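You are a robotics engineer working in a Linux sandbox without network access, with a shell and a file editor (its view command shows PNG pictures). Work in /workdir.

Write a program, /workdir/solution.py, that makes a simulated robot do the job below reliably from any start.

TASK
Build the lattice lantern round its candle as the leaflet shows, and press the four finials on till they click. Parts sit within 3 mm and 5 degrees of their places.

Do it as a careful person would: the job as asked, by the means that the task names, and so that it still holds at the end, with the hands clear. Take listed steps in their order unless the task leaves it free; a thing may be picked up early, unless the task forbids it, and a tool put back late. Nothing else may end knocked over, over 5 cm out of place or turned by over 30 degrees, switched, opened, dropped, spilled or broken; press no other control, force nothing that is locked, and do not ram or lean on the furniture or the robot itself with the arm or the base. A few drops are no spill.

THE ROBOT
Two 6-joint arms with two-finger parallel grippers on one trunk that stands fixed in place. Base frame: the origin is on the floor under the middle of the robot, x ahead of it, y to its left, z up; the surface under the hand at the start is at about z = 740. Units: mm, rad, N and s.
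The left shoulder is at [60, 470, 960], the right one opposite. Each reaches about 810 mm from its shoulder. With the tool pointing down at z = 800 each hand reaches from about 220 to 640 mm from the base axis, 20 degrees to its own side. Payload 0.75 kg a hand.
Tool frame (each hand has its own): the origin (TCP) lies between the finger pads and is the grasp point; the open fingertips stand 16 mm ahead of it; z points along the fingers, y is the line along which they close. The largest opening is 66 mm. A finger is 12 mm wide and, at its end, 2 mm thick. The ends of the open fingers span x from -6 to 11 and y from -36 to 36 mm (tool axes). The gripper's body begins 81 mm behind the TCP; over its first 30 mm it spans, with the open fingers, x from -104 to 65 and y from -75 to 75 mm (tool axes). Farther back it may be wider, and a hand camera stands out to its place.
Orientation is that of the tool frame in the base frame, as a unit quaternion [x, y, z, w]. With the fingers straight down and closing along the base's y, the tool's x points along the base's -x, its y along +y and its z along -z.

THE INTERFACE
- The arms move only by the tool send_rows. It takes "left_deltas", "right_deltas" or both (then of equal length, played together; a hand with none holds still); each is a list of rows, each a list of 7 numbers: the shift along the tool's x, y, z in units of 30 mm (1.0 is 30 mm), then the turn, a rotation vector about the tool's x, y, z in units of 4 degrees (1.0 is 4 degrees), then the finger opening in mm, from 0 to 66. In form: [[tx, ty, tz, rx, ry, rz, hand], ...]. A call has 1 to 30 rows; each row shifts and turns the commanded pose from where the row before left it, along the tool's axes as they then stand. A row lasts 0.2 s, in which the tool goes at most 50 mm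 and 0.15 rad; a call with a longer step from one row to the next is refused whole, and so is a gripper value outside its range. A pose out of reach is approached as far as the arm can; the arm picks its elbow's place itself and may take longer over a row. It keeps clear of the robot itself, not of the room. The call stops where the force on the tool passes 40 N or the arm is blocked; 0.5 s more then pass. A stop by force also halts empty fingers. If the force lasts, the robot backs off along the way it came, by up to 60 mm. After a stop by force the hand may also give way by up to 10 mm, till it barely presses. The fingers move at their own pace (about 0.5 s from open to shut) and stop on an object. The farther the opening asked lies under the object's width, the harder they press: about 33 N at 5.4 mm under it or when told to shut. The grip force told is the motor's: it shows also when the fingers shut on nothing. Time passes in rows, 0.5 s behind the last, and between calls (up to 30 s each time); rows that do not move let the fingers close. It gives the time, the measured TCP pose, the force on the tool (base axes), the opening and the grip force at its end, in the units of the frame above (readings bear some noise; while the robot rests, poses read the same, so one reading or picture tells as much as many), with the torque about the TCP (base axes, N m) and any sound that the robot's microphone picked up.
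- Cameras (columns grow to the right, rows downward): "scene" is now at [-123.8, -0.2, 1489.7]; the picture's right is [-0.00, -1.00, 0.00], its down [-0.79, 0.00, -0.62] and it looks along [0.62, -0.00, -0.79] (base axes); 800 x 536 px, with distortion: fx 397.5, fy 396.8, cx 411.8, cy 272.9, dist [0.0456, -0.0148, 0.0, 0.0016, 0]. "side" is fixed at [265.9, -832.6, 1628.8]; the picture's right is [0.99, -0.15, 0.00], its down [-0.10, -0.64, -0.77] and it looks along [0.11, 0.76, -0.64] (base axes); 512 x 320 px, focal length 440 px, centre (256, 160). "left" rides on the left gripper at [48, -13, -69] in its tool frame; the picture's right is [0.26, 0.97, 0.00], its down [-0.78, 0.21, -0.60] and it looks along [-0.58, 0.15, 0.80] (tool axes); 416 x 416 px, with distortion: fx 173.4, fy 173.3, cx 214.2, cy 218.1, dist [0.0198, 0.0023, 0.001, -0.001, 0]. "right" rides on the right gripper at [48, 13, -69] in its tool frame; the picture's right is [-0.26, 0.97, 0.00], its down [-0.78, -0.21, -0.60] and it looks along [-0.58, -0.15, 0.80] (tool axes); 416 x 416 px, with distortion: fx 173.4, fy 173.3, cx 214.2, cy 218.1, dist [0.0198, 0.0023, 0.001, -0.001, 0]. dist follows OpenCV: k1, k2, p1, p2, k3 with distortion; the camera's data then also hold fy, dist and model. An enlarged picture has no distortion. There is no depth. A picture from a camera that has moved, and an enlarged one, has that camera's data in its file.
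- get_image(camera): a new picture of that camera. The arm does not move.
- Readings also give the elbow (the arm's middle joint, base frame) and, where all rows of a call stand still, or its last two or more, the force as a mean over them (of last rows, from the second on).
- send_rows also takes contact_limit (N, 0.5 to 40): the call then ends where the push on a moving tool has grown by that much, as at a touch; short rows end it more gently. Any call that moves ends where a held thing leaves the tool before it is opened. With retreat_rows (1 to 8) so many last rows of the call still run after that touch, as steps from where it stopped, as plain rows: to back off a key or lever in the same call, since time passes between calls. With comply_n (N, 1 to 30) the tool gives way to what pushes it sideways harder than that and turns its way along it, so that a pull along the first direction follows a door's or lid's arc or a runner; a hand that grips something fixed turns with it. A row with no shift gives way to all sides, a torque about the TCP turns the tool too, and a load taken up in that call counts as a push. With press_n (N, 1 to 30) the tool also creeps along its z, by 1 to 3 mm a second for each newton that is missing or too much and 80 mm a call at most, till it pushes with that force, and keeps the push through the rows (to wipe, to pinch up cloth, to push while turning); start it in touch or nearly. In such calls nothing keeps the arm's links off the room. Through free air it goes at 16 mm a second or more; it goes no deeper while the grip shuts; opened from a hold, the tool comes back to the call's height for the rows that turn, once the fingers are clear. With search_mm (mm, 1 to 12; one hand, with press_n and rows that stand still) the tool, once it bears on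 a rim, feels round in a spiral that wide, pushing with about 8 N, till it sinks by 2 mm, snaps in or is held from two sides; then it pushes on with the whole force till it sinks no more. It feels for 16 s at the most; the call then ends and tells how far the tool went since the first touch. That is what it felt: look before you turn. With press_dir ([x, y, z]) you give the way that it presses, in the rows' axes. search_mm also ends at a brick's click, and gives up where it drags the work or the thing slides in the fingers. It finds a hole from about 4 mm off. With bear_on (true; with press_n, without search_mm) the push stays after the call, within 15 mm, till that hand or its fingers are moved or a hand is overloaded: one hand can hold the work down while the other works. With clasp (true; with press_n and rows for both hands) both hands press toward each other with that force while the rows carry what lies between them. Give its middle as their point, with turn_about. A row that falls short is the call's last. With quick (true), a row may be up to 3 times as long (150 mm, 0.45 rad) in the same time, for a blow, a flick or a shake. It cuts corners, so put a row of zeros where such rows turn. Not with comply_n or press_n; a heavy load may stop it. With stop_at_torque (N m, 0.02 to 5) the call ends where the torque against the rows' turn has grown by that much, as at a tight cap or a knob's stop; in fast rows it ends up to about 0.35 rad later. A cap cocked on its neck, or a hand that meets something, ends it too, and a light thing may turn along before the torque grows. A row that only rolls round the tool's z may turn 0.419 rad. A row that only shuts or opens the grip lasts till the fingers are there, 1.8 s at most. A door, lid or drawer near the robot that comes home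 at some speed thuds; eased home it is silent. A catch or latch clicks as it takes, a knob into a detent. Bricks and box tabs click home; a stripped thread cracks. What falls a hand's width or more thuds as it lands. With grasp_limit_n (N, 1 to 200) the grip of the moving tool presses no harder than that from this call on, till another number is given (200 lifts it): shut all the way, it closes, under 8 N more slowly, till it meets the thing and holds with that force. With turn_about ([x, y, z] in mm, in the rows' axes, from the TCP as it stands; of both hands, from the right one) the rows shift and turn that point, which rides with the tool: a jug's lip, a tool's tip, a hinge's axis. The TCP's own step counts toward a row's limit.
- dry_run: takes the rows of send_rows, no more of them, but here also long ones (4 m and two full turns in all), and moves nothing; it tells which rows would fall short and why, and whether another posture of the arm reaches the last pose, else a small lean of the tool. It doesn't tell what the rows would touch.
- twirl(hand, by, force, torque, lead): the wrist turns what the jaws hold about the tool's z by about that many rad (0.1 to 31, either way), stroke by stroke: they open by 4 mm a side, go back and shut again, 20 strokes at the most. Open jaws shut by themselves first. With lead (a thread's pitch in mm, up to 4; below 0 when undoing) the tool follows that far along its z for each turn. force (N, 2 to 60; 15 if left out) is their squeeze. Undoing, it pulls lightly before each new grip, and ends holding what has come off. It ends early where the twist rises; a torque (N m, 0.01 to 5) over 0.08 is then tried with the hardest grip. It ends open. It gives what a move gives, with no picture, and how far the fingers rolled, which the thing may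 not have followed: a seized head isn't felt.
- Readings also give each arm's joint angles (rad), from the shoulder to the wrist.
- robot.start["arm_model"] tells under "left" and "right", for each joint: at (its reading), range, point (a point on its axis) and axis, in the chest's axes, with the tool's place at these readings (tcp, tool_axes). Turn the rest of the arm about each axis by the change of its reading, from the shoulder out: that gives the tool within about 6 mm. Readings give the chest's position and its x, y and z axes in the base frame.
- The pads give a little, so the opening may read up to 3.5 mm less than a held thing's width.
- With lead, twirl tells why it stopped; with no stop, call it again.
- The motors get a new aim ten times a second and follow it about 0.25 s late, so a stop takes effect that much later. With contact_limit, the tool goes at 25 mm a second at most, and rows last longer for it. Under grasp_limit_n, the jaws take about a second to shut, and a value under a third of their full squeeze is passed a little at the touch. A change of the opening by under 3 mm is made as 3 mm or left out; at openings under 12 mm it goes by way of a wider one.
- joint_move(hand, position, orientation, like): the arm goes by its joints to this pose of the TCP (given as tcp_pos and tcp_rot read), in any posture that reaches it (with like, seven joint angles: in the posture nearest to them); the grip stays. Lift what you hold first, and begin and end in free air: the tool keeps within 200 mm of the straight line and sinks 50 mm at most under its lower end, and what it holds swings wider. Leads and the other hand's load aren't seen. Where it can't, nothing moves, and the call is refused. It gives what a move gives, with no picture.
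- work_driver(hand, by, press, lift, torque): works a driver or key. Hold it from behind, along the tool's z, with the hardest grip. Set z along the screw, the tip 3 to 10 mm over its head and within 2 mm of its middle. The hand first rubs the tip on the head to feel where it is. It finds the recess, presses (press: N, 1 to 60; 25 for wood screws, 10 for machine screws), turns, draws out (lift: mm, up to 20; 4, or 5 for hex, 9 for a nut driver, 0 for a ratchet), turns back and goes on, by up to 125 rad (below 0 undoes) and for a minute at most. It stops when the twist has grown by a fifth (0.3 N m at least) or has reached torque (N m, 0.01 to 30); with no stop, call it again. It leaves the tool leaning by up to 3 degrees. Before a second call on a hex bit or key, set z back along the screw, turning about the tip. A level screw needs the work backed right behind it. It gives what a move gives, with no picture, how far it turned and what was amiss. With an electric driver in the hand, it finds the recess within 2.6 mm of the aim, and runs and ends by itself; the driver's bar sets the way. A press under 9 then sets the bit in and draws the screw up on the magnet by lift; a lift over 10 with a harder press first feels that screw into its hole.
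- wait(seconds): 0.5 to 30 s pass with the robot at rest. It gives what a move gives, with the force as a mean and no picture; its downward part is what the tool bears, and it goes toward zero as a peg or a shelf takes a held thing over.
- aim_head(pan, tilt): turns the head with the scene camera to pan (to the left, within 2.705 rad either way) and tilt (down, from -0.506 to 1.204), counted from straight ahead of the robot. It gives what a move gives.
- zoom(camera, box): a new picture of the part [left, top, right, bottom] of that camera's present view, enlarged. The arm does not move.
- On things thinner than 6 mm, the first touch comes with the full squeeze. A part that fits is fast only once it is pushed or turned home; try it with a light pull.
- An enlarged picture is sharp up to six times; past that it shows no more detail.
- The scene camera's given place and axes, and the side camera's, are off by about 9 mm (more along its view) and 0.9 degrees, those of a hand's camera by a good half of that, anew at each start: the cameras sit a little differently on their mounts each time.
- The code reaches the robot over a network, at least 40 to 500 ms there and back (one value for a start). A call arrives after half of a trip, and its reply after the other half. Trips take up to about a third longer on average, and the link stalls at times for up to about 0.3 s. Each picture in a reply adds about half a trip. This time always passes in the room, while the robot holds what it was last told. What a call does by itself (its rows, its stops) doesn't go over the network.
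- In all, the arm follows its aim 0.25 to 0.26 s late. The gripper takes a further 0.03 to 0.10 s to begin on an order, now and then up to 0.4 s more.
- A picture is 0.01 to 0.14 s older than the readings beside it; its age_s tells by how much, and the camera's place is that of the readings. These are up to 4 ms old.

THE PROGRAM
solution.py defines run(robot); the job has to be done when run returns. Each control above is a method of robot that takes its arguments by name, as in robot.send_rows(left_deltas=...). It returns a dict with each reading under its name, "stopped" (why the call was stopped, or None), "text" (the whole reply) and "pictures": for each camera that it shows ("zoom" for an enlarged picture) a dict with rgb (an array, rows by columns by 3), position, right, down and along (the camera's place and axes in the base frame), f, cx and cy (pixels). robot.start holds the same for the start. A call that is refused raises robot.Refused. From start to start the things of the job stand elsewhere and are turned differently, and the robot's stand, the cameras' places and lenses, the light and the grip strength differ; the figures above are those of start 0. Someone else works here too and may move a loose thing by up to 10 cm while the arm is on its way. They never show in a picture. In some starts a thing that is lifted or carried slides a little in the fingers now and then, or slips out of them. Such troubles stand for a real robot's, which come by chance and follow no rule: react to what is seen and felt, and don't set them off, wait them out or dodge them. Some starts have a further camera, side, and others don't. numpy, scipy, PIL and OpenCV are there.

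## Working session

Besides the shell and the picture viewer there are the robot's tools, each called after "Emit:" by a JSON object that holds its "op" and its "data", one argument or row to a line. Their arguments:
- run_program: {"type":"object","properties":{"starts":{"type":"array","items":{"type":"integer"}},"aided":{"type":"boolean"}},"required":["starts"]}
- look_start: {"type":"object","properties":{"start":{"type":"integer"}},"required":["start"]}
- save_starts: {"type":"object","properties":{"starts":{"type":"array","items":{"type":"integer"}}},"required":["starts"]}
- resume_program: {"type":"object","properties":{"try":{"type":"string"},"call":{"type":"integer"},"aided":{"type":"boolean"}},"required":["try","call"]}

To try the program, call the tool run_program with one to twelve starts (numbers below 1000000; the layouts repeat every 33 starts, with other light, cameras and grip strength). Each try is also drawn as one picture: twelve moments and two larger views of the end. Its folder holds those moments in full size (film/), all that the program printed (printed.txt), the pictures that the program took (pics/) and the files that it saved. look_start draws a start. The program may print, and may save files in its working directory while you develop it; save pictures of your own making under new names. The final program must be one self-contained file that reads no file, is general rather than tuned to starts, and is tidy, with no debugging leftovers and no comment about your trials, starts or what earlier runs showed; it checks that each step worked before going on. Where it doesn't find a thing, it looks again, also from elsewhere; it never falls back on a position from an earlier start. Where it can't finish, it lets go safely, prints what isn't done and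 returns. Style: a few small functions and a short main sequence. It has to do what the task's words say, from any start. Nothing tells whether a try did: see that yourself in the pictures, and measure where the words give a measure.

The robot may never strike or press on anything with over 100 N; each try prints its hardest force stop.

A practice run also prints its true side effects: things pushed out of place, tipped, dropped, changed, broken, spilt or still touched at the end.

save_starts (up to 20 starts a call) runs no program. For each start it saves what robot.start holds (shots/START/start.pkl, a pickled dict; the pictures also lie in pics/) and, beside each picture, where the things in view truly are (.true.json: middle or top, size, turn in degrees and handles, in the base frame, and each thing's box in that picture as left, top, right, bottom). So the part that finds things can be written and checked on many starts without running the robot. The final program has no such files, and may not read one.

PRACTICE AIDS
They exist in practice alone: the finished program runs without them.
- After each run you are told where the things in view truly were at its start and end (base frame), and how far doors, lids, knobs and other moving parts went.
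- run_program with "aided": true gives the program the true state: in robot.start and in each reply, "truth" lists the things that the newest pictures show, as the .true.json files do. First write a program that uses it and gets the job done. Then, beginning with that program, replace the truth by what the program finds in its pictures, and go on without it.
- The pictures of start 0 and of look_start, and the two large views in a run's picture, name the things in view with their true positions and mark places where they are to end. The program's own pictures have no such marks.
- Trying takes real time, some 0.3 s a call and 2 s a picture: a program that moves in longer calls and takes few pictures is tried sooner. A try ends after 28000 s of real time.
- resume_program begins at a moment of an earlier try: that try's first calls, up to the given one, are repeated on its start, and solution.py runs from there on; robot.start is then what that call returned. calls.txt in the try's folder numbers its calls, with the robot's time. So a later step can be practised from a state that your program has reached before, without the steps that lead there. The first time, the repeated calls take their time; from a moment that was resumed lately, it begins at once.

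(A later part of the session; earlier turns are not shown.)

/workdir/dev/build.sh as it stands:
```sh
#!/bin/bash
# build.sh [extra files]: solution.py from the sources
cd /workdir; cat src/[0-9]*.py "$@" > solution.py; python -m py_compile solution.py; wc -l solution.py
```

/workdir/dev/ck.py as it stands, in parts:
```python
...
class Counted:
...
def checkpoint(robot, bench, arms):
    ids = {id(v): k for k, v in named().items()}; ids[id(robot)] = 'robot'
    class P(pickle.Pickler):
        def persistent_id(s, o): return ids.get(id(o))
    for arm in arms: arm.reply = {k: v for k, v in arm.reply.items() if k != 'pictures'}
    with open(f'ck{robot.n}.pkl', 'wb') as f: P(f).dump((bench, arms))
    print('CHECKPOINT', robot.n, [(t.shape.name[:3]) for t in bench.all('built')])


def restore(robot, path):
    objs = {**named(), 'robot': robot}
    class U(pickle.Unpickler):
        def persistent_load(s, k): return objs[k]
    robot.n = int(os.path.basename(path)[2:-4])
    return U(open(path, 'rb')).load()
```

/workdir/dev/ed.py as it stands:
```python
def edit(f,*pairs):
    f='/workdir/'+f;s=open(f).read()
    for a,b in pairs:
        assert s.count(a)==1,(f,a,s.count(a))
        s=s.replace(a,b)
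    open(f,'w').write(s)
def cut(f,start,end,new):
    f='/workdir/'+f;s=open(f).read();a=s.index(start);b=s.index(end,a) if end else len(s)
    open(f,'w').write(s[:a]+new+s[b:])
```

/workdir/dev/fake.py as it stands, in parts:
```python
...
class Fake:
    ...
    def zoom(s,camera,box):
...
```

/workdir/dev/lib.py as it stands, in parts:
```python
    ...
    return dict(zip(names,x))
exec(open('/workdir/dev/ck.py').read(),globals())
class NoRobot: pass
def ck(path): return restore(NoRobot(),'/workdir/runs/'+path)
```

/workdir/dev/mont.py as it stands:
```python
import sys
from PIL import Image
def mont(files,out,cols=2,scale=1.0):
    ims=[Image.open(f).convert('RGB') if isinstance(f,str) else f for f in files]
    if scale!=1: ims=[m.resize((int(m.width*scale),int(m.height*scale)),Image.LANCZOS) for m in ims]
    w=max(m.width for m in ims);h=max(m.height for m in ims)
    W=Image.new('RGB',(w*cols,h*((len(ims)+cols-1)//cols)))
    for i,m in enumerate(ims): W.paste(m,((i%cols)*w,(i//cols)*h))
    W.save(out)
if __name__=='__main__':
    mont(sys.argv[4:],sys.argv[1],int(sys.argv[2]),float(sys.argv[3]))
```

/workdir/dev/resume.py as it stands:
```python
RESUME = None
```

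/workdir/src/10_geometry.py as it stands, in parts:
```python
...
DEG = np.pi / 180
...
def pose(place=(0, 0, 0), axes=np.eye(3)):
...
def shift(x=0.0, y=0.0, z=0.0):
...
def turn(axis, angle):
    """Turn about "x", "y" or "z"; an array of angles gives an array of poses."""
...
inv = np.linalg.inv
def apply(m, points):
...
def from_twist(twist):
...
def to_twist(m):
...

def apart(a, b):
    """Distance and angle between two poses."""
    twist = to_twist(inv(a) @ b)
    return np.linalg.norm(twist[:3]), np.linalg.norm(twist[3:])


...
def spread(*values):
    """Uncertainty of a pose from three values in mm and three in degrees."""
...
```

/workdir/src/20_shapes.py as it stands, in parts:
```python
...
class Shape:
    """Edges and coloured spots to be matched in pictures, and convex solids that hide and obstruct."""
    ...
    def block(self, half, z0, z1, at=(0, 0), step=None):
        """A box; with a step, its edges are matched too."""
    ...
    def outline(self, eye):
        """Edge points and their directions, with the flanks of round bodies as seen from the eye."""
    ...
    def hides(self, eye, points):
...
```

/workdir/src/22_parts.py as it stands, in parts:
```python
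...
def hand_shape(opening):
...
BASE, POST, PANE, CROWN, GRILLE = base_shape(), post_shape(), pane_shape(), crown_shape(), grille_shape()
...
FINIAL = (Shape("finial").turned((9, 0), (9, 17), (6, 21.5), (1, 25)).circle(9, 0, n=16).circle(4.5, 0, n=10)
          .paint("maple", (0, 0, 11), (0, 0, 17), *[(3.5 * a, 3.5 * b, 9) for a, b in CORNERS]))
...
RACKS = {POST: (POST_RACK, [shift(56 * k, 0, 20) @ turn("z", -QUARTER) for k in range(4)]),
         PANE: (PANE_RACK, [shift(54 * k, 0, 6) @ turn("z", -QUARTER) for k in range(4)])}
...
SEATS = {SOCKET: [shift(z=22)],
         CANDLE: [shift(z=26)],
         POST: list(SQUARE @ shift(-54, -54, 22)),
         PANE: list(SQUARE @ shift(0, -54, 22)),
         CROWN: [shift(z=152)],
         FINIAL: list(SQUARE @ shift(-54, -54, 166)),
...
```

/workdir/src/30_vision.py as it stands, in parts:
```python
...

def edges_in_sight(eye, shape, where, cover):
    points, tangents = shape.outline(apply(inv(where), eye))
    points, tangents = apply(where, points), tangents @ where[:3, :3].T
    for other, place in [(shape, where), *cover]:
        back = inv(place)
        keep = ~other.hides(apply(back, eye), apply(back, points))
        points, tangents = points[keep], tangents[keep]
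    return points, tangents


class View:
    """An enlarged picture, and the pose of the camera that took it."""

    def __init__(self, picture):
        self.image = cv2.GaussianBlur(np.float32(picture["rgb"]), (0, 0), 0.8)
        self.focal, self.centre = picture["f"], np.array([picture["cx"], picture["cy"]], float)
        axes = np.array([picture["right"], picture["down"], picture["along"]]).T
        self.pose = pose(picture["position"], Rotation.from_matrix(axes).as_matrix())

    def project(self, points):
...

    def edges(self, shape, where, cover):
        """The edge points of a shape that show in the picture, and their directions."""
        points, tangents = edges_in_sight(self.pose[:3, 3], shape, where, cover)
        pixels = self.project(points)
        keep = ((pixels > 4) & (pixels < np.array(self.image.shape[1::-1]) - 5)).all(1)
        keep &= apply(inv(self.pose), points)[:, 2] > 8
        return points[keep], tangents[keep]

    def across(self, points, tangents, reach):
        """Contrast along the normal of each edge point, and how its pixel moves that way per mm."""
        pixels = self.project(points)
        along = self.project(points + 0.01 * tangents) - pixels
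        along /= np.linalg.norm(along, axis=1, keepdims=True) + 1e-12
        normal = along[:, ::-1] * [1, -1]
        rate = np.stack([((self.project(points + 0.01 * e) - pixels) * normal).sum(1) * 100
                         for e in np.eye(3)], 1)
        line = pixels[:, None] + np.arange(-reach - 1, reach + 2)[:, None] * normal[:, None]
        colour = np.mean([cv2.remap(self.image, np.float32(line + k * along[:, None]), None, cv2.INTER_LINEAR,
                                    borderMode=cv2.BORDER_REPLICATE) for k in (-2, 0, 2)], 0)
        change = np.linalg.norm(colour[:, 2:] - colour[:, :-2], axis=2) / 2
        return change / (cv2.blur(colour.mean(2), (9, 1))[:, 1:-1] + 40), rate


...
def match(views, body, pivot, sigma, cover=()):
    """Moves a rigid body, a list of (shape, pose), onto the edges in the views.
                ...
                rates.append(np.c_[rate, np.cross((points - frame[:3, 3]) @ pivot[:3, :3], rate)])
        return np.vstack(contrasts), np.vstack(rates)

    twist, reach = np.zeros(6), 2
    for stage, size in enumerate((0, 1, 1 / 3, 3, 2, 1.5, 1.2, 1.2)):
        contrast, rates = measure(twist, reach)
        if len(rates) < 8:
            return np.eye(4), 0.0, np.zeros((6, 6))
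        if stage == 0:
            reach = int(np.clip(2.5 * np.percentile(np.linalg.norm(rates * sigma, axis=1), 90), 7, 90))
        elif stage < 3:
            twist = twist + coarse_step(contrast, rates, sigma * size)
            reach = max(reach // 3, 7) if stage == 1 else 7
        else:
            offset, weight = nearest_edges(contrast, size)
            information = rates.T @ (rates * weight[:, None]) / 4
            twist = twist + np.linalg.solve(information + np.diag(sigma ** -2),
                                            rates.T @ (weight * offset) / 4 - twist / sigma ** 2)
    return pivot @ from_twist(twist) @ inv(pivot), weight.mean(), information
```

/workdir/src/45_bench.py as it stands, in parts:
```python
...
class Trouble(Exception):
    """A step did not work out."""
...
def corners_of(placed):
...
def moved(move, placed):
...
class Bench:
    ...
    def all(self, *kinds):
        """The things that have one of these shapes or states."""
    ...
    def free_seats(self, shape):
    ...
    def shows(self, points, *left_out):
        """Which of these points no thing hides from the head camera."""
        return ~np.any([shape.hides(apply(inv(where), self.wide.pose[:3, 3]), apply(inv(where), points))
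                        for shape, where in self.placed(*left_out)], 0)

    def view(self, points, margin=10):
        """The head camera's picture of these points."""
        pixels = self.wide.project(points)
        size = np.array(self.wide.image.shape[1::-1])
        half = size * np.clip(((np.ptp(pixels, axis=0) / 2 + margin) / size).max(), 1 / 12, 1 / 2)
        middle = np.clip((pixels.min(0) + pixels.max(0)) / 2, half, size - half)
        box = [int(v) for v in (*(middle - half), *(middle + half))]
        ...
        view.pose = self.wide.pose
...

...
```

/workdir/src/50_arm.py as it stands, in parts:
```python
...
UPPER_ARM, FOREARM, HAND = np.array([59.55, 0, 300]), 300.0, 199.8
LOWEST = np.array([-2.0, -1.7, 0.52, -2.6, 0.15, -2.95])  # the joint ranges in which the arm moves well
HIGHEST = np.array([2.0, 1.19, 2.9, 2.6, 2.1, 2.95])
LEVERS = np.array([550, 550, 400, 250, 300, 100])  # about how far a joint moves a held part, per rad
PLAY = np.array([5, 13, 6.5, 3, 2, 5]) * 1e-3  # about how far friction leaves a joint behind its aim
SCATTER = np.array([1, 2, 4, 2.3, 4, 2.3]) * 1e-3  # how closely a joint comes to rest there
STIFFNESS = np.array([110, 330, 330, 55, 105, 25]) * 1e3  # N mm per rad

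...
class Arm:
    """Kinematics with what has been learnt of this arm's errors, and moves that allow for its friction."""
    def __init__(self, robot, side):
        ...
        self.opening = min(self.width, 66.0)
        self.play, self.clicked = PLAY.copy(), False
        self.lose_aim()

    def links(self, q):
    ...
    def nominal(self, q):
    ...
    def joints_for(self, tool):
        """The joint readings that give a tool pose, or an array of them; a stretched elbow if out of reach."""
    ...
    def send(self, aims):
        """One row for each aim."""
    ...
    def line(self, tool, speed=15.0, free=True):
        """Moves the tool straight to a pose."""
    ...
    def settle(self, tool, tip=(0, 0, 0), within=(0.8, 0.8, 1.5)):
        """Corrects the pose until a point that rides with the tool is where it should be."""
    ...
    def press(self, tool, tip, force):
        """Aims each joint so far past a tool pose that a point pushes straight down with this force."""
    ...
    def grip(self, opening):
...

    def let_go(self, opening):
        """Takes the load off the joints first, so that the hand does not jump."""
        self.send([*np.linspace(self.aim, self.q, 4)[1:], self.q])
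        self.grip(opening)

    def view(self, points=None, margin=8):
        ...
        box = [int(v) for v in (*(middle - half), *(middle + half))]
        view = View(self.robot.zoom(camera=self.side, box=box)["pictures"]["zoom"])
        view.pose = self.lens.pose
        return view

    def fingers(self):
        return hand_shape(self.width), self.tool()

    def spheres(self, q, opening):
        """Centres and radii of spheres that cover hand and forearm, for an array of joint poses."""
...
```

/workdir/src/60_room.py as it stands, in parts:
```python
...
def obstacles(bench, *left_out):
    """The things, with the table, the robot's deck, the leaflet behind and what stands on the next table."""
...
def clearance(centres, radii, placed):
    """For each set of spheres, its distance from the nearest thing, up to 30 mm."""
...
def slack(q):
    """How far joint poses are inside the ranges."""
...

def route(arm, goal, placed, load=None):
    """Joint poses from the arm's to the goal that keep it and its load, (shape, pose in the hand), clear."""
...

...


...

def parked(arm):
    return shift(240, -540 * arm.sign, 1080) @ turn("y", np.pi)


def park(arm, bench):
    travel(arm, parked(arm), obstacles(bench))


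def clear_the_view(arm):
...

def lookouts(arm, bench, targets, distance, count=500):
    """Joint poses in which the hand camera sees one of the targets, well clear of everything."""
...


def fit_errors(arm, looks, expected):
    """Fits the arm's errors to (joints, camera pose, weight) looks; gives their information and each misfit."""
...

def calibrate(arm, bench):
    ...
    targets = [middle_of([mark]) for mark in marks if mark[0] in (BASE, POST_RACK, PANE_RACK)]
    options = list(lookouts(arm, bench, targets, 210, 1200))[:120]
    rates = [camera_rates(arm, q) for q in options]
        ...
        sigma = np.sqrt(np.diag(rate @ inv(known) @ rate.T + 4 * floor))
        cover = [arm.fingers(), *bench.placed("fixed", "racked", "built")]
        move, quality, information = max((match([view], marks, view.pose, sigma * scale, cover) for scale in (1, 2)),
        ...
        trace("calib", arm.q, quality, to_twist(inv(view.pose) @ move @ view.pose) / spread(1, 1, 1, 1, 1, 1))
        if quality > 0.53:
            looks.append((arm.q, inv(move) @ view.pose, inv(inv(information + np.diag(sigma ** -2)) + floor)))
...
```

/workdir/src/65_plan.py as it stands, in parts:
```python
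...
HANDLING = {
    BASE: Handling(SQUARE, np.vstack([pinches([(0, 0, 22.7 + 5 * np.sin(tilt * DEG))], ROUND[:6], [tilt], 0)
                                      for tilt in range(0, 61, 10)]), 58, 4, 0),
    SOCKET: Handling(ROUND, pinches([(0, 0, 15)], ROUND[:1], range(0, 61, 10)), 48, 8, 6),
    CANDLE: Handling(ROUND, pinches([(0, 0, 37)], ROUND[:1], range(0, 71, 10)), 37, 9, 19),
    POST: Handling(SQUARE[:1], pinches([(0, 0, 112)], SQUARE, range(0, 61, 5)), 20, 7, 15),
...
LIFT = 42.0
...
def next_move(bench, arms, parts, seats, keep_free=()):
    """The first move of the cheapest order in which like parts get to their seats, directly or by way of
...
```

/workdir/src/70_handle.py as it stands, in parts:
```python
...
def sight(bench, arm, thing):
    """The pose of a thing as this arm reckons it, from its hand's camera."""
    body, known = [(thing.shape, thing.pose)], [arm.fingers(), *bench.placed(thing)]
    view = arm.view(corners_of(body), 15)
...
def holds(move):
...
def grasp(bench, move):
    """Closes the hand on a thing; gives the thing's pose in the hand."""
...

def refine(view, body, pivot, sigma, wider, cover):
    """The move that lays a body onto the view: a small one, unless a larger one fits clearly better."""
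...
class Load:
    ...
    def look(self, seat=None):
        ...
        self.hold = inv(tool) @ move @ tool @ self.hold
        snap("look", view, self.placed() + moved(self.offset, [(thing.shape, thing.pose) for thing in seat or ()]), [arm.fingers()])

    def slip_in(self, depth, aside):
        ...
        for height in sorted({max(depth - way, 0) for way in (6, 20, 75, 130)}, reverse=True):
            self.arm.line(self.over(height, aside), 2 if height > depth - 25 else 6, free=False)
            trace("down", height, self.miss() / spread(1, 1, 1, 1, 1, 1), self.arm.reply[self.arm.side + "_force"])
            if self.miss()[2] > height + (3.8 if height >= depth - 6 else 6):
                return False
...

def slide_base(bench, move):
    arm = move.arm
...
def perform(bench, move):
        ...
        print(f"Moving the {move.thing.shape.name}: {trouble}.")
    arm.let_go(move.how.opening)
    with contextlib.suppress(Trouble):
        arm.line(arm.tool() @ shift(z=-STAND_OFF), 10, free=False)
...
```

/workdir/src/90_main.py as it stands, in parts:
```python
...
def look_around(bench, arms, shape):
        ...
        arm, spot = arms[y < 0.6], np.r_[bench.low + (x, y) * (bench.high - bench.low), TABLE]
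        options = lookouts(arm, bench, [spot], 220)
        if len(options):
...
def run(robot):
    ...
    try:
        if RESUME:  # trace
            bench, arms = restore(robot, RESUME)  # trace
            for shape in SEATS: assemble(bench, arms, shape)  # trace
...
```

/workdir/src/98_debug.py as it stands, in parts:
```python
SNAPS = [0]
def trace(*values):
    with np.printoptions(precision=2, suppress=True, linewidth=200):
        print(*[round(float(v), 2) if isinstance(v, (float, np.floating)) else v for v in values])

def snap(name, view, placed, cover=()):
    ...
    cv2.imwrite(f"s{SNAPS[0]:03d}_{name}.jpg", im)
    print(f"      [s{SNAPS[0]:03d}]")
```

```bash
cd /workdir/dev; python - <<'E'
from ed import *
edit('src/10_geometry.py',('''def apart(a, b):''','''def carried(a, b):
    """The matrix that turns a twist about pose a into the same move about pose b."""
    m = inv(b) @ a
    return np.block([[m[:3, :3], np.cross(m[:3, 3], m[:3, :3].T).T], [np.zeros((3, 3)), m[:3, :3]]])


def apart(a, b):'''))
cut('src/30_vision.py','def edges_in_sight','class View','''def in_sight(eye, points, placed):
    """Which of the points none of the placed things, a list of (shape, pose), hides from the eye."""
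    clear = np.ones(len(points), bool)
    for shape, where in placed:
        if clear.any():
            back = inv(where)
            clear[clear] = ~shape.hides(apply(back, eye), apply(back, points[clear]))
    return clear


def edges_in_sight(eye, shape, where, cover, wanted=None):
    points, tangents = shape.outline(apply(inv(where), eye))
    points, tangents = apply(where, points), tangents @ where[:3, :3].T
    keep = wanted(points) if wanted else np.ones(len(points), bool)
    keep[keep] = in_sight(eye, points[keep], [(shape, where), *cover])
    return points[keep], tangents[keep]


''')
cut('src/30_vision.py','    def edges(self','    def across','''    def frames(self, points):
        pixels = self.project(points)
        inside = ((pixels > 4) & (pixels < np.array(self.image.shape[1::-1]) - 5)).all(1)
        return inside & (apply(inv(self.pose), points)[:, 2] > 8)

    def edges(self, shape, where, cover):
        """The edge points of a shape that show in the picture, and their directions."""
        return edges_in_sight(self.pose[:3, 3], shape, where, cover, self.frames)

''')
edit('src/30_vision.py',('''        if stage == 0:
''','''        if stage == 0:
            expected = len(rates)
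'''),('''weight.mean(), information''','''weight.sum() / max(len(weight), expected), information'''))
cut('src/45_bench.py','''        return ~np.any([shape.hides''','''
    def view''','''        return in_sight(self.wide.pose[:3, 3], points, self.placed(*left_out))
''')
edit('src/50_arm.py',('''        self.play, self.clicked = PLAY.copy(), False
''','''        self.play, self.clicked, self.other, self.load = PLAY.copy(), False, None, None
'''),
('''    def let_go(self, opening):
        """Takes the load off the joints first, so that the hand does not jump."""
        self.send([*np.linspace(self.aim, self.q, 4)[1:], self.q])
        self.grip(opening)
''','''    def relax(self):
        """Takes the load off the joints, so that the hand does not jump when it opens."""
        self.send([*np.linspace(self.aim, self.q, 4)[1:], self.q])
'''),
('''    def fingers(self):
        return hand_shape(self.width), self.tool()
''','''    def body(self):
        """The shapes and poses of hand and forearm."""
        elbow = pose(self.errors[6:9]) @ self.links(self.q + self.errors[:6])[0]
        return [(hand_shape(self.width), self.tool()), (FOREARM_SHAPE, elbow)]

    def holding(self):
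        return [(self.load.shape, self.tool() @ self.load.hold)] if self.load else []
'''),
('''STIFFNESS = ''','''FOREARM_SHAPE = Shape().block(38, -30, FOREARM)
STIFFNESS = '''))
cut('src/60_room.py','def route','def parked','''def route(arm, goal, placed):
    """Joint poses from the arm's to the goal that keep it and its load clear, also of the other arm."""
    def gaps_along(path):
        gaps = clearance(*arm.spheres(path, max(arm.width, 1)), placed)
        if arm.load:
            points = np.vstack([arm.load.shape.points[::3], *arm.load.shape.hulls])
            gaps = np.minimum(gaps, clearance(apply(arm.tool(path) @ arm.load.hold, points), 0, placed))
        return gaps

    placed, ends = [*placed, *arm.other.body(), *arm.other.holding()], np.array([arm.q, goal])
    allowed = np.minimum(gaps_along(ends), 20) - 1
    rng = np.random.default_rng(0)
    raises = rng.uniform((-0.15, -0.9, -0.1, 0, -0.4, 0), (0.15, -0.2, 0.6, 0, 0.2, 0), (200, 2, 6))
    raises *= np.maximum(rng.uniform(-0.2, 1, (200, 2, 1)), 0)
    best = (-np.inf, 0, None)
    for raised in sorted(raises, key=lambda option: abs(option).sum()):
        vias = np.vstack([arm.q, np.clip(ends + raised, np.minimum(LOWEST, ends), np.maximum(HIGHEST, ends)), goal])
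        path = np.vstack([np.linspace(a, b, int((abs(b - a) * LEVERS).max() / 10) + 2)[1:]
                          for a, b in zip(vias, vias[1:])])
        gaps, from_ends = gaps_along(path), (abs(path[:, None] - ends) * LEVERS).max(2)
        spare = (gaps - np.minimum((allowed + 0.2 * from_ends).min(1), 19)).min()
        if spare > best[0]:
            best = (spare, gaps.min(), path)
        if spare >= 0:
            break
    if best[0] < 0: trace("   route", best[0], best[1], allowed)
    if best[1] < min(allowed.min() - 2, 4):
        raise Trouble("there is no clear way")
    return best[2]


def travel(arm, tool, placed):
    arm.follow(route(arm, arm.joints_for(tool), placed), 25 if arm.load else 35)


''')
cut('src/60_room.py','def lookouts','def fit_errors','''def lookouts(arm, targets, distances, placed, count=500, tilt=1.0):
    """Joint poses in which the hand camera sees one of the targets, well clear of everything."""
    rng = np.random.default_rng(1)
    tools = (turn("z", rng.uniform(-np.pi, np.pi, count)) @ turn("y", np.pi - rng.uniform(0, tilt, count))
             @ turn("z", rng.uniform(-np.pi, np.pi, count)))
    aims = tools[:, :3, 2] * rng.uniform(*distances, (count, 1)) - 15 * tools[:, :3, 0]
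    tools[:, :3, 3] = np.array(targets)[rng.integers(len(targets), size=count)] - aims
    q = arm.joints_for(tools)
    q = q[(slack(q) > 0.05) & (abs(q[:, 3]) < 1.5)]
    return q[clearance(*arm.spheres(q, 66), placed) > 29]


''')
edit('src/60_room.py',('lookouts(arm, bench, targets, 210, 1200)','lookouts(arm, targets, (180, 230), obstacles(bench), 1200)'),
('[arm.fingers(), *bench.placed("fixed"','[*arm.body(), *bench.placed("fixed"'),('quality > 0.53','quality > 0.45'),
('''def park(arm, bench):
    travel(arm, parked(arm), obstacles(bench))
''','''def park(arm, bench):
    if apart(arm.tool(), parked(arm))[0] > 60:
        travel(arm, parked(arm), obstacles(bench))
'''))
edit('src/90_main.py',('lookouts(arm, bench, [spot], 220)','lookouts(arm, [spot], (200, 240), obstacles(bench))'),('[arm.fingers()])','arm.body())'),
('''    try:
        if RESUME''','''    arms[0].other, arms[1].other = arms[::-1]
    try:
        if RESUME'''))
edit('src/70_handle.py',('[arm.fingers(), *bench.placed(thing)]','[*arm.body(), *bench.placed(thing)]'))
cut('src/70_handle.py','def refine','def slide_base','''def refine(view, body, pivot, sigma, cover):
    """Matches a body to a view: by a small move, unless one of up to about two sigma fits clearly better."""
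    near, far = (match([view], body, pivot, doubt, cover) for doubt in (np.minimum(sigma, SLIGHT), sigma + SLIGHT / 3))
    return far if far[1] > near[1] + 0.04 else near


SLIGHT = spread(1.2, 1.2, 1.2, 0.5, 1, 0.5)
# How far the seat, the part in the fingers and the watching camera may be from where they are thought to be.
DOUBTS = np.r_[spread(4, 4, 1.2, 0.4, 0.4, 1.5), spread(3, 0.4, 3, 0.6, 6, 0.6), spread(2, 2, 2, 0.5, 0.5, 0.5)]
BIAS = np.diag(spread(0.12, 0.12, 0.12, 0.08, 0.08, 0.08) ** 2)  # what even a perfect match may be off by


class Load:
    """A part in a hand, on its way to a goal. Poses are as that arm reckons them: the offset leads there
    from the bench's frame, the skew from the other arm's."""

    def __init__(self, bench, move):
        self.bench, self.arm, self.shape = bench, move.arm, move.thing.shape
        self.foot = (0, 0, -15 if self.shape is POST else 0)
        self.hold = grasp(bench, move)
        self.aim_at(move.thing.pose)

    def aim_at(self, goal):
        """Notes the things that the part goes into at its goal, and how deep."""
        self.goal, self.offset, self.skew, self.seat, self.depth = goal, np.eye(4), np.eye(4), [], 0
        x, y, z = apply(inv(self.bench.base.pose), goal[:3, 3])
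        if max(abs(x), abs(y)) < 75 and z > 15:
            self.seat, self.depth = self.bench.all("built"), HANDLING[self.shape].depth
        elif self.shape in RACKS and goal[2, 2] > 0.9:
            self.seat, self.depth = self.bench.all(RACKS[self.shape][0], "racked"), 15 if self.shape is POST else 30

    def mouth(self):
        """Where the part's foot enters its seat."""
        return shift(z=self.depth) @ self.offset @ self.goal @ pose(self.foot)

    def over(self, height, aside=(0, 0)):
        """The tool pose that puts the part so far over its goal."""
        return shift(*aside, height) @ self.offset @ self.goal @ inv(self.hold)

    def miss(self):
        now, goal = self.arm.tool() @ self.hold, self.offset @ self.goal
        return np.r_[apply(now, self.foot) - apply(goal, self.foot), to_twist(now @ inv(goal))[3:]]

    def watch(self):
        """Brings the other hand's camera to where it sees the most of the part; gives the arms that see it."""
        def merit(eye):
            rays = corners_of(self.arm.holding()) - eye
            rays /= np.linalg.norm(rays, axis=1, keepdims=True)
            return ConvexHull(np.vstack([rays, [0, 0, 0]])).volume * in_sight(eye, points, cover).mean() ** 2

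        watcher, cover = self.arm.other, self.arm.body() + self.bench.placed()
        points = apply(self.arm.tool() @ self.hold, self.shape.points[::2])
        swept = [part for down in np.linspace(0, self.depth + 14, 3)
                 for part in moved(shift(z=-down), self.arm.body() + self.arm.holding())]
        options = lookouts(watcher, [self.mouth()[:3, 3]], (110, 240), obstacles(self.bench) + swept, 4000, 1.35)[:80]
        for q in sorted(options, key=lambda q: -merit(watcher.camera(q)[:3, 3]))[:3]:
            with contextlib.suppress(Trouble):
                travel(watcher, watcher.tool(q), obstacles(self.bench))
                trace("watch", len(options), watcher.camera()[:3, 3] - self.mouth()[:3, 3], q)
                return [watcher, self.arm]
        return [self.arm]

    def look(self, eyes):
        """Corrects offset, hold and skew by these arms' pictures; tells whether part and seat were both seen."""
        arm, region = self.arm, abs(corners_of([(self.shape, np.eye(4))])).max(0) * [1, 1, 0] + [30, 30, 45]
        region = apply(self.mouth(), list(itertools.product(*zip(region, -region))))
        views = [eye.view(region if eye is arm else apply(inv(self.skew), region)) for eye in eyes]
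        known, seen, tool = np.diag(DOUBTS ** -2), [not self.seat, False], arm.tool()
        pivots = [self.mouth(), tool @ shift(z=11), self.mouth()]
        for (eye, view), k in itertools.product(zip(eyes, views), (0, 1)):
            bodies = [moved(self.offset, [(thing.shape, thing.pose) for thing in self.seat]), arm.holding()]
            cover = (bodies[1 - k] + arm.body() + moved(self.skew, arm.other.body())
                     + moved(self.offset, self.bench.placed(*self.seat)))
            effect, view.pose = np.eye(6, 18, 6 * k), eye.camera()
            if eye is not arm:
                effect[:, 12:], view.pose = -carried(pivots[2], pivots[k]), self.skew @ view.pose
            move, quality, information = refine(view, bodies[k], pivots[k],
                                                np.sqrt(np.diag(effect @ inv(known) @ effect.T)), cover)
            twist = to_twist(inv(pivots[k]) @ move @ pivots[k])
            trace("   refine", "holder " if eye is arm else "watcher", ("seat", "part")[k], quality, twist / spread(1, 1, 1, 1, 1, 1))
            if quality > 0.35:
                weight = effect.T @ np.linalg.solve(np.eye(6) + information @ BIAS, information)
                known, seen[k] = known + weight @ effect, True
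                steps = np.linalg.solve(known, weight @ twist).reshape(3, 6)
                seat, part, camera = (pivot @ from_twist(step) @ inv(pivot) for pivot, step in zip(pivots, steps))
                self.offset, self.skew = seat @ self.offset, camera @ self.skew
                self.hold = inv(tool) @ part @ tool @ self.hold
        for eye, view in zip(eyes, views): view.pose = (np.eye(4) if eye is arm else self.skew) @ eye.camera(); snap("look", view, arm.holding() + moved(self.offset, [(t.shape, t.pose) for t in self.seat]), arm.body() + moved(self.skew, arm.other.body()))  # trace
        e = np.c_[-np.eye(3, 6), carried(pivots[1], pivots[0])[:3], np.zeros((3, 6))]; trace("   sd", np.sqrt(np.diag(e @ inv(known) @ e.T)))  # trace
        return all(seen)

    def slip_in(self, aside):
        """Lowers the part from over its goal; tells whether it went in."""
        start = self.over(self.depth + 3, aside)
        self.arm.line(start, 3)
        self.arm.settle(start, apply(self.hold, self.foot), (0.6, 0.6, 2))
        trace("over", self.miss() / spread(1, 1, 1, 1, 1, 1))
        for height in sorted({max(self.depth - way, 0) for way in (6, 13, 35, 80, 130)}, reverse=True):
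            self.arm.line(self.over(height, aside), 2 if height > self.depth - 25 else 6, free=False)
            trace("down", height, self.miss() / spread(1, 1, 1, 1, 1, 1), self.arm.reply[self.arm.side + "_force"])
            if self.miss()[2] > min(height + 7, self.depth - 1.8):
                return False
        return True

    def press_home(self, eyes):
        """Presses the part down, a finial until it clicks; tells whether it is seated."""
        for force in (8, 13, 18, 23, 28, 32) if self.shape is FINIAL else (4,):
            self.arm.press(self.over(0), apply(self.hold, self.foot), force)
            trace("pressed", force, self.miss() / spread(1, 1, 1, 1, 1, 1), self.arm.reply[self.arm.side + "_force"])
            if self.arm.clicked:
                break
        self.arm.relax()
        if self.shape is FINIAL:
            return self.arm.clicked
        self.look(eyes)
        trace("seen", self.miss() / spread(1, 1, 1, 1, 1, 1))
        return self.miss()[2] < 2.5 and np.hypot(*self.miss()[3:5]) < 3 * DEG

    def insert(self):
        """Tries until the part has gone into its place, with a new look and a slightly other aim each time."""
        eyes = self.watch()
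        for attempt in range(20):
            if not self.look(eyes):
                raise Trouble(f"the {self.shape.name} and its place cannot be seen")
            aside = 0.2 * np.sqrt(max(attempt - 3, 0)) * np.array([np.cos(2.4 * attempt), np.sin(2.4 * attempt)])
            if self.slip_in(aside) and self.press_home(eyes):
                return
            self.arm.line(self.over(self.depth + 8), 5, free=False)
        raise Trouble(f"the {self.shape.name} does not go in")

    def lift(self, height):
        """Draws the part straight up, if it is at its goal, until it is so high over it."""
        miss = self.miss()
        if np.hypot(*miss[:2]) < 25 and miss[2] < height:
            self.arm.line(shift(z=height - miss[2]) @ self.arm.tool(), 6, free=False)

    def put(self, goal):
        self.aim_at(goal)
        travel(self.arm, self.over(self.depth + 14), obstacles(self.bench))
        if self.seat:
            self.insert()
        else:
            self.look([self.arm])
            self.arm.line(self.over(4), 4)
            self.arm.line(self.over(-0.5), 2, free=False)

    def put_back(self, origin):
        """Returns the part to where it was, or at least lowers it until it rests on something."""
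        try:
            self.lift(self.depth + 12)
            park(self.arm.other, self.bench)
            self.put(origin)
        except Trouble:
            height = np.inf
            while self.arm.tool()[2, 3] < height - 3:
                height = self.arm.tool()[2, 3]
                self.arm.line(shift(z=-8) @ self.arm.tool(), 3, free=False)


def carry(bench, move):
    """Takes a part to its goal."""
    arm, thing, origin, load = move.arm, move.thing, move.thing.pose, Load(bench, move)
    thing.state, arm.load, arm.clicked = "held", load, False
    try:
        load.lift(max(LIFT, load.depth + 12))
        load.put(move.goal)
    except Trouble as trouble:
        trace("TROUBLE", trouble, move.arm.width)
        if holds(move):
            load.put_back(origin)
        else:
            load.goal = min(origin, move.goal, key=lambda place: apart(place, arm.tool() @ load.hold)[0])
        raise
    finally:
        thing.pose, thing.state, thing.clicked, arm.load = load.goal, "put", arm.clicked, None


''')
edit('src/70_handle.py',('''    arm.let_go(move.how.opening)
''','''    arm.relax()
    arm.grip(move.how.opening)
'''),('''free=False)
    park(arm, bench)''','''free=False)
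    park(arm.other, bench)
    park(arm, bench)'''))
edit('src/50_arm.py',('''        view = View(self.robot.zoom(camera=self.side, box=box)["pictures"]["zoom"])
''','''        reply = self.robot.zoom(camera=self.side, box=box)
        view = View(reply["pictures"]["zoom"])
        trace("   creep", to_twist(inv(self.nominal(self.q) @ self.mount) @ view.pose) / spread(1, 1, 1, 1, 1, 1), list(reply) if not SNAPS[0] % 50 else "")
'''))
edit('dev/ck.py',('''    return U(open(path, 'rb')).load()''','''    bench, arms = U(open(path, 'rb')).load()
    arms[0].other, arms[1].other = arms[::-1]; arms[0].load = arms[1].load = None
    return bench, arms'''))
E
cat > u4.py <<'E'
from lib import *
import time
for name in ('022_start66/ck405.pkl','022_start66/ck579.pkl','022_start66/ck300.pkl','022_start66/ck235.pkl'):
    bench,arms=ck(name)
    shape=next(s for s in SEATS if bench.free_seats(s))
    move=next_move(bench,arms,[t for t in bench.all(shape) if t.state!='built'],bench.free_seats(shape));arm=move.arm
    L=Load.__new__(Load);L.bench,L.arm,L.shape,L.foot,L.hold=bench,arm,shape,(0,0,-15 if shape is POST else 0),inv(move.grip)
    move.thing.state='held';arm.load=L;L.aim_at(move.goal);arm.width=move.how.width
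    arm.q=arm.joints_for(shift(z=42)@move.thing.pose@move.grip)
    def follow(s,path,speed=0,free=True): s.q=path[-1];print('   path',len(path))
    Arm.follow=follow
    t=time.time();travel(arm,L.over(L.depth+14),obstacles(bench));print(time.time()-t)
    t=time.time();L.watch();print(time.time()-t, move.goal[:3,1])
    park(arm.other,bench)
E
python u4.py
```

```text
plan pane 9.0 1 1 2.58 left 49.0
   route -0.82 1.39 [11.    0.39]
   path 82
3.159449338912964
   path 70
watch 80 [  69.2  -111.38  169.83] [0.78 0.75 0.91 0.75 1.17 2.41]
0.29582929611206055 [-0.02  1.   -0.  ]
   path 70
plan pane 6.09 1 0 4.83 right 63.0
   path 34
0.19596576690673828
   path 68
watch 80 [-113.26   74.26  137.25] [0.74 0.1  1.77 0.13 0.79 0.37]
0.3727736473083496 [1.   0.01 0.  ]
   path 63
plan post 0.05 0 0 0.0 left 10.0
   path 18
0.061165809631347656
   path 98
watch 80 [-94.75 -59.81 202.38] [ 1.24  0.82  1.12 -0.86  0.82 -1.96]
0.5189745426177979 [ 0.02 -1.   -0.  ]
   path 95
plan candle 0.1 0 0 0.1 left 20.0
   path 25
0.13268566131591797
   path 90
watch 80 [-141.61 -122.46   97.82] [ 1.23  0.53  1.71 -1.13  0.52  0.97]
0.2530331611633301 [0.96 0.28 0.  ]
   path 87
```

```bash
cd /workdir/dev; python - <<'E'
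from ed import *
edit('src/98_debug.py',('''        print(*[round(float(v), 2) if isinstance(v, (float, np.floating)) else v for v in values])''',
'''        with open("trace.txt", "a") if "Counted" in globals() and "NoRobot" not in globals() else contextlib.nullcontext() as f:
            say(*[round(float(v), 2) if isinstance(v, (float, np.floating)) else v for v in values], file=f)


say = print


def print(*values, **options):
    say(*values, **options)
    if "NoRobot" not in globals(): trace("PRINT", *values)'''),('''    print(f"      [s{SNAPS[0]:03d}]")''','''    trace(f"      [s{SNAPS[0]:03d}]")'''))
edit('dev/ck.py',("    print('CHECKPOINT', robot.n,","    trace('CHECKPOINT', robot.n,"))
E
cd ..; dev/build.sh dev/ck.py dev/resume.py
```

```text
1616 solution.py
```

Emit:
{"op": "run_program", "data": {
  "starts": [48,66,73]
}}

```text
start 48: the program ran to its end; ended at 2797 s after 1107 calls; force stops 0; side effects: none; picture: runs/023_start48/film.png
truly, at the start (base frame, mm): lantern base middle [553.0, -3.0, 754.0], turned 156.0 degrees; brass candle socket middle [367.0, -125.0, 751.0], turned -159.0 degrees; battery candle middle [367.0, 124.0, 774.0], turned -52.0 degrees; grooved post middle [441.0, 145.0, 830.0], turned -90.0 degrees; grooved post middle [497.0, 145.0, 830.0], turned -90.0 degrees; grooved post middle [553.0, 145.0, 830.0], turned -90.0 degrees; grooved post middle [609.0, 145.0, 830.0], turned -90.0 degrees; lattice pane middle [444.0, -180.0, 810.0], turned -90.0 degrees; lattice pane middle [498.0, -180.0, 810.0], turned -90.0 degrees; lattice pane middle [552.0, -180.0, 810.0], turned -90.0 degrees; lattice pane middle [606.0, -180.0, 810.0], turned -90.0 degrees; crown frame middle [620.0, 253.0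, 754.0], turned -3.0 degrees; lattice grille middle [373.0, 255.0, 757.0], turned -83.0 degrees; finial middle [416.0, -281.0, 749.0], turned 144.0 degrees; finial middle [413.0, -330.0, 749.0], turned -32.0 degrees; finial middle [492.0, -294.0, 749.0], turned 94.0 degrees
truly, at the end (base frame, mm): lantern base middle [387.0, 26.0, 754.0], turned -162.0 degrees; brass candle socket middle [387.0, 26.0, 773.0], turned -96.0 degrees; battery candle middle [388.0, 25.0, 800.0], turned -93.0 degrees; grooved post middle [455.0, -9.0, 832.0], turned 108.0 degrees; grooved post middle [422.0, 94.0, 832.0], turned -162.0 degrees; grooved post middle [351.0, -42.0, 832.0], turned 17.0 degrees; grooved post middle [319.0, 61.0, 832.0], turned -72.0 degrees; lattice pane middle [438.0, 42.0, 826.0], turned -72.0 degrees; lattice pane middle [403.0, -25.0, 826.0], turned -162.0 degrees; lattice pane middle [335.0, 10.0, 826.0], turned -73.0 degrees; lattice pane middle [606.0, -207.0, 818.0], turned -90.0 degrees; crown frame middle [620.0, 253.0, 754.0], turned -3.0 degrees; lattice grille middle [373.0, 255.0, 757.0], turned -83.0 degrees; finial middle [416.0, -281.0, 749.0], turned 144.0 degrees; finial middle [413.0, -330.0, 749.0], turned -32.0 degrees; finial middle [492.0, -294.0, 749.0], turned 94.0 degrees
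Moving the pane: a pose is out of reach.
Moving the pane: the pane does not go in.
Moving the pane: the pane and its place cannot be seen.
Stopped: a pane was not found. Not done: pane, crown, finial, grille.

start 66: the program ran to its end; ended at 2758 s after 1012 calls; force stops 1, the hardest at 40 N; side effects: none; picture: runs/023_start66/film.png
truly, at the start (base frame, mm): lantern base middle [576.0, 92.0, 754.0], turned -99.0 degrees; brass candle socket middle [409.0, 171.0, 751.0], turned 29.0 degrees; battery candle middle [364.0, -32.0, 774.0], turned 42.0 degrees; grooved post middle [441.0, 245.0, 830.0], turned -90.0 degrees; grooved post middle [497.0, 245.0, 830.0], turned -90.0 degrees; grooved post middle [553.0, 245.0, 830.0], turned -90.0 degrees; grooved post middle [609.0, 245.0, 830.0], turned -90.0 degrees; lattice pane middle [444.0, -80.0, 810.0], turned -90.0 degrees; lattice pane middle [498.0, -80.0, 810.0], turned -90.0 degrees; lattice pane middle [552.0, -80.0, 810.0], turned -90.0 degrees; lattice pane middle [606.0, -80.0, 810.0], turned -90.0 degrees; crown frame middle [580.0, 390.0, 755.0], turned -158.0 degrees; lattice grille middle [353.0, 380.0, 757.0], turned -102.0 degrees; finial middle [458.0, -222.0, 749.0], turned -135.0 degrees; finial middle [380.0, 56.0, 749.0], turned 72.0 degrees; finial middle [433.0, 20.0, 749.0], turned 81.0 degrees
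truly, at the end (base frame, mm): lantern base middle [389.0, 89.0, 754.0], turned -89.0 degrees; brass candle socket middle [390.0, 89.0, 773.0], turned -150.0 degrees; battery candle middle [391.0, 89.0, 800.0], turned -32.0 degrees; grooved post middle [444.0, 36.0, 832.0], turned 92.0 degrees; grooved post middle [443.0, 144.0, 832.0], turned -179.0 degrees; grooved post middle [336.0, 34.0, 832.0], turned 1.0 degrees; grooved post middle [335.0, 142.0, 832.0], turned -89.0 degrees; lattice pane middle [389.0, 143.0, 826.0], turned 0.0 degrees; lattice pane middle [336.0, 89.0, 826.0], turned -89.0 degrees; lattice pane middle [636.0, -85.0, 779.0], turned -90.0 degrees; lattice pane middle [627.0, -86.0, 779.0], turned -90.0 degrees; crown frame middle [580.0, 390.0, 755.0], turned -158.0 degrees; lattice grille middle [353.0, 380.0, 757.0], turned -102.0 degrees; finial middle [458.0, -222.0, 749.0], turned -135.0 degrees; finial middle [347.0, 269.0, 749.0], turned 173.0 degrees; finial middle [435.0, 449.0, 749.0], turned 173.0 degrees
Moving the pane: stopped in row 10 (right hand): the force on the tool passed its limit at 40 N (the readings are from after the stop); the commanded pose is now the measured one.
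Moving the pane: the right hand is held back.
Moving the pane: a pose is out of reach.
Stopped: a pane was not found. Not done: pane, crown, finial, grille.

start 73: the program ran to its end; ended at 1239 s after 487 calls; force stops 0; side effects: none; picture: runs/023_start73/film.png
truly, at the start (base frame, mm): lantern base middle [464.0, 102.0, 754.0], turned 96.0 degrees; brass candle socket middle [298.0, 25.0, 751.0], turned 45.0 degrees; battery candle middle [425.0, 334.0, 774.0], turned 117.0 degrees; grooved post middle [391.0, 245.0, 830.0], turned -90.0 degrees; grooved post middle [447.0, 245.0, 830.0], turned -90.0 degrees; grooved post middle [503.0, 245.0, 830.0], turned -90.0 degrees; grooved post middle [559.0, 245.0, 830.0], turned -90.0 degrees; lattice pane middle [394.0, -80.0, 810.0], turned -90.0 degrees; lattice pane middle [448.0, -80.0, 810.0], turned -90.0 degrees; lattice pane middle [502.0, -80.0, 810.0], turned -90.0 degrees; lattice pane middle [556.0, -80.0, 810.0], turned -90.0 degrees; crown frame middle [550.0, 424.0, 754.0], turned 91.0 degrees; lattice grille middle [355.0, 470.0, 758.0], turned -101.0 degrees; finial middle [617.0, -79.0, 749.0], turned -142.0 degrees; finial middle [311.0, -59.0, 749.0], turned -99.0 degrees; finial middle [512.0, -174.0, 749.0], turned 52.0 degrees
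truly, at the end (base frame, mm): lantern base middle [355.0, 138.0, 754.0], turned 59.0 degrees; brass candle socket middle [359.0, 141.0, 786.0], turned -22.0 degrees; battery candle middle [389.0, 185.0, 782.0], turned 86.0 degrees; grooved post middle [280.0, 242.0, 750.0], turned 166.0 degrees; grooved post middle [321.0, 105.0, 772.0], turned 46.0 degrees; grooved post middle [429.0, 156.0, 832.0], turned 149.0 degrees; grooved post middle [336.0, 212.0, 832.0], turned -120.0 degrees; lattice pane middle [411.0, 197.0, 810.0], turned -5.0 degrees; lattice pane middle [448.0, -80.0, 810.0], turned -90.0 degrees; lattice pane middle [527.0, -94.0, 817.0], turned -178.0 degrees; lattice pane middle [557.0, -80.0, 811.0], turned -90.0 degrees; crown frame middle [550.0, 424.0, 754.0], turned 91.0 degrees; lattice grille middle [355.0, 470.0, 758.0], turned -101.0 degrees; finial middle [617.0, -79.0, 749.0], turned -142.0 degrees; finial middle [311.0, -59.0, 749.0], turned -99.0 degrees; finial middle [512.0, -174.0, 749.0], turned 52.0 degrees
Moving the pane: the pane and its place cannot be seen.
Stopped: the lantern was not found. Not done: pane, crown, finial, grille.
```

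```bash
cd /workdir; cat > dev/tr.sh <<'E'
#!/bin/bash
# tr.sh run from-pattern lines : condensed trace
grep -v -e settle -e FORCE -e creep /workdir/runs/$1/trace.txt | awk -v p="$2" '$0~p{f=1} f' | sed -E 's/ +/ /g; s/\[ /[/g; s/ \]/]/g' | awk '/^ \[s[0-9]+\]/{printf "%s", $0; next} {printf "\n%s", $0}' | head -${3:-60} | cut -c1-170; echo
E
chmod +x dev/tr.sh; grep creep runs/023_start73/trace.txt | sed -n '1p;30,45p' | cut -c1-400; dev/tr.sh 023_start73 "plan pane" 110
```

```text
   creep [-0.    0.23  0.29  0.07 -0.06 -0.01] 
   creep [-0.09  0.5  -0.32 -0.01 -0.04  0.02] 
   creep [-1.9  -1.28  1.15 -0.01 -0.18 -0.21] 
   creep [ 0.51 -0.03 -0.13 -0.   -0.03  0.01] 
   creep [ 0.94  0.22 -0.08 -0.2  -0.15 -0.08] 
   creep [-0.48  0.46  0.27 -0.07 -0.16  0.01] 
   creep [ 1.03 -2.37  1.43  0.38 -0.19 -0.34] 
   creep [-1.85 -0.2   0.69  0.04 -0.3   0.12] 
   creep [ 0.41  0.57 -0.03  0.12 -0.14 -0.13] 
   creep [-1.82 -0.94  1.11  0.12 -0.32  0.18] 
   creep [ 0.45  0.69  0.38  0.05 -0.09 -0.14] 
   creep [-1.87 -1.29  1.23  0.17 -0.3   0.19] 
   creep [ 0.52  0.6   0.22  0.14 -0.13 -0.04] 
   creep [ 0.38  0.21 -0.14 -0.05 -0.02 -0.01] 
   creep [-0.74 -0.12 -0.29  0.01 -0.09 -0.01] 
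   creep [-0.59 -1.33  1.82  0.31 -0.4  -0.25] 
   creep [-2.46 -1.01  0.62  0.01 -0.17 -0.17] 

plan pane 2.96 0 2 0.21 left 28.0
sight pane 0.61 [-0.07 -3.29 0.43 0.12 0.04 0.14] [s069]
grasp 3.8 [0.18 0.38 1.05 0.23 0.24 0.26]
watch 80 [11.89 -144.35 154.1] [0.83 0.56 1.34 1.13 0.68 1.71]
 refine watcher seat 0.7 [0.26 -0.87 1.47 0.14 -0.04 -0.03]
 refine watcher part 0.57 [0.14 0.34 -0.64 -0.23 -0.27 -0.02]
 refine holder seat 0.63 [-0.62 1.99 0.83 -0.21 -0.06 -0.12]
 refine holder part 0.59 [-0.02 0.23 0.82 -0.63 -0.3 -0.45] [s070] [s071]
 sd [0.41 0.31 0.43]
over [0.38 -0.41 132.68 -0.09 -0.15 -0.16]
down 124 [0.41 -0.84 124.1 -0.12 -0.07 -0.19] [-0.3, 1.0, 0.8]
down 117 [0.12 -0.37 117.44 -0.09 0. 0.11] [1.4, -0.3, 1.3]
down 95 [-0.07 -1.48 95.91 -0.22 -0.06 -0.36] [0.3, -0.6, 1.8]
down 50 [-0.25 -2.18 50.56 -0.28 -0.02 -0.41] [-0.4, -0.2, 1.7]
down 0 [1. -0.82 0.35 -0.13 -0.11 0.1] [-0.2, 0.9, 3.0]
pressed 4 [1.17 -0.89 0.33 -0.14 -0.19 0.01] [1.7, -1.5, 6.1]
 refine watcher seat 0.62 [2.1 -1.91 0.19 -0.22 0.19 -0.08]
 refine watcher part 0.45 [-0.17 -0.3 1.33 -0.12 -0.17 0.23]
 refine holder seat 0.71 [-1.46 0.19 -0.23 0.02 0.05 -0.1]
 refine holder part 0.53 [0.01 0.06 -0.04 0.01 0.04 0.03] [s072] [s073]
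 sd [0.6 0.36 0.67]
seen [1.31 0.39 -0.47 -0.02 -0.4 -0.01]
refit True post 0.72 [-0.19 0. 0.25 -0.02 -0.03 0.04] [s074]
refit True pane 0.68 [-0.15 0.44 0.11 -0.05 -0.15 -0.] [s075]
refit True finial 0.76 [0. -0. -0.02 -0. -0. -0.02] [s076]
search finial [568.51 329.42 749.16] 0.15 0.25
search finial [589.41 415.81 749.1] 0.46 0.06
search finial [557.58 327.01 740.16] 0.16 0.36
search finial [567.84 410.4 739.63] 0.17 0.22
CHECKPOINT 432 ['pos', 'pos', 'pos', 'pos', 'pan', 'bas', 'soc', 'can']
plan pane 2.76 1 2 0.75 right 42.0
sight pane 0.6 [-2.42 0.64 0.19 0.13 0.06 -2.97] [s077]
grasp 4.2 [-1.17 -0.5 -0.28 -0.04 0.03 -0.18]
watch 80 [-137.04 58.49 150.51] [1.15 -0.46 2.62 -1.28 0.3 -2.62]
 refine watcher seat 0.68 [0.75 -0.55 0.33 -0.19 -0.1 -0.1]
 refine watcher part 0.61 [1.59 0.84 0.38 0.26 -7.28 0.19]
 refine holder seat 0.44 [-3.65 -0.75 0.6 0.85 -0.94 0.22]
 refine holder part 0.48 [0.39 -0.08 -0.08 0.1 -0.03 0.09] [s078] [s079]
 sd [0.53 0.4 0.48]
over [-0.03 0.17 132.09 0.06 0.14 -0.11]
down 124 [0.32 -0.63 119.54 -0.35 0.15 -0.15] [2.3, 3.3, 6.8]
down 117 [0.13 -0.38 111.28 -0.48 0.2 0.06] [2.0, 3.4, 5.9]
down 95 [0.92 0.24 94.15 -0.08 -0.04 -0.03] [1.6, 2.2, 7.4]
down 50 [2.77 7.06 66.78 1.79 -0.62 0.11] [-0.7, -4.5, 16.5]
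 refine watcher seat 0.16 [-0.18 0.13 0.23 -0.05 -0.08 0.05]
 refine watcher part 0.17 [-1.18 0.07 1.79 -0.07 -1.08 -0.01]
 refine holder seat 0.18 [-0.23 -0.61 -0.16 -0.2 0.19 0.25]
 refine holder part 0.27 [-0.84 0.85 0.07 -0.88 0.09 1.02] [s080] [s081]
 sd [13.18 4.2 3.25]
TROUBLE the pane and its place cannot be seen 3.8
watch 80 [-90.58 65.9 222.35] [0.91 0.51 1.45 -0.03 0.49 2.64]
 refine watcher seat 0.47 [0.33 -0.61 -0.09 -0. -0.02 -0.06]
 refine watcher part 0.19 [0.33 0.75 -0.08 0.05 0.32 0.18]
 refine holder seat 0.59 [-3.29 2.66 2.59 0.22 0.14 0.11]
 refine holder part 0.33 [-1.49 0.16 1.59 2.24 -0.89 -0.74] [s082] [s083]
 sd [13.64 1.43 3.06]
PRINT Moving the pane: the pane and its place cannot be seen.
refit True post 0.13 [1.2 -2.23 0.01 -0.01 0. -0.68] [s084]
search post [352.93 137.4 739.9] 0.41 1.0
search post [307.93 118.39 739.98] 0.15 1.0
search post [342.44 132.32 740.03] 0.23 1.0
search post [356.7 185.4 739.97] 0.19 1.0
PRINT Stopped: the lantern was not found. Not done: pane, crown, finial, grille.
```

```bash
cd /workdir; grep creep runs/023_start73/trace.txt | grep "'" | head -1 | cut -c1-600; R=runs/023_start73; python dev/mont.py pics/a.png 3 0.62 $R/s070*.jpg $R/s077*.jpg $R/s078*.jpg $R/s079*.jpg $R/s080*.jpg $R/s081*.jpg
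```

```text
(no output)
```

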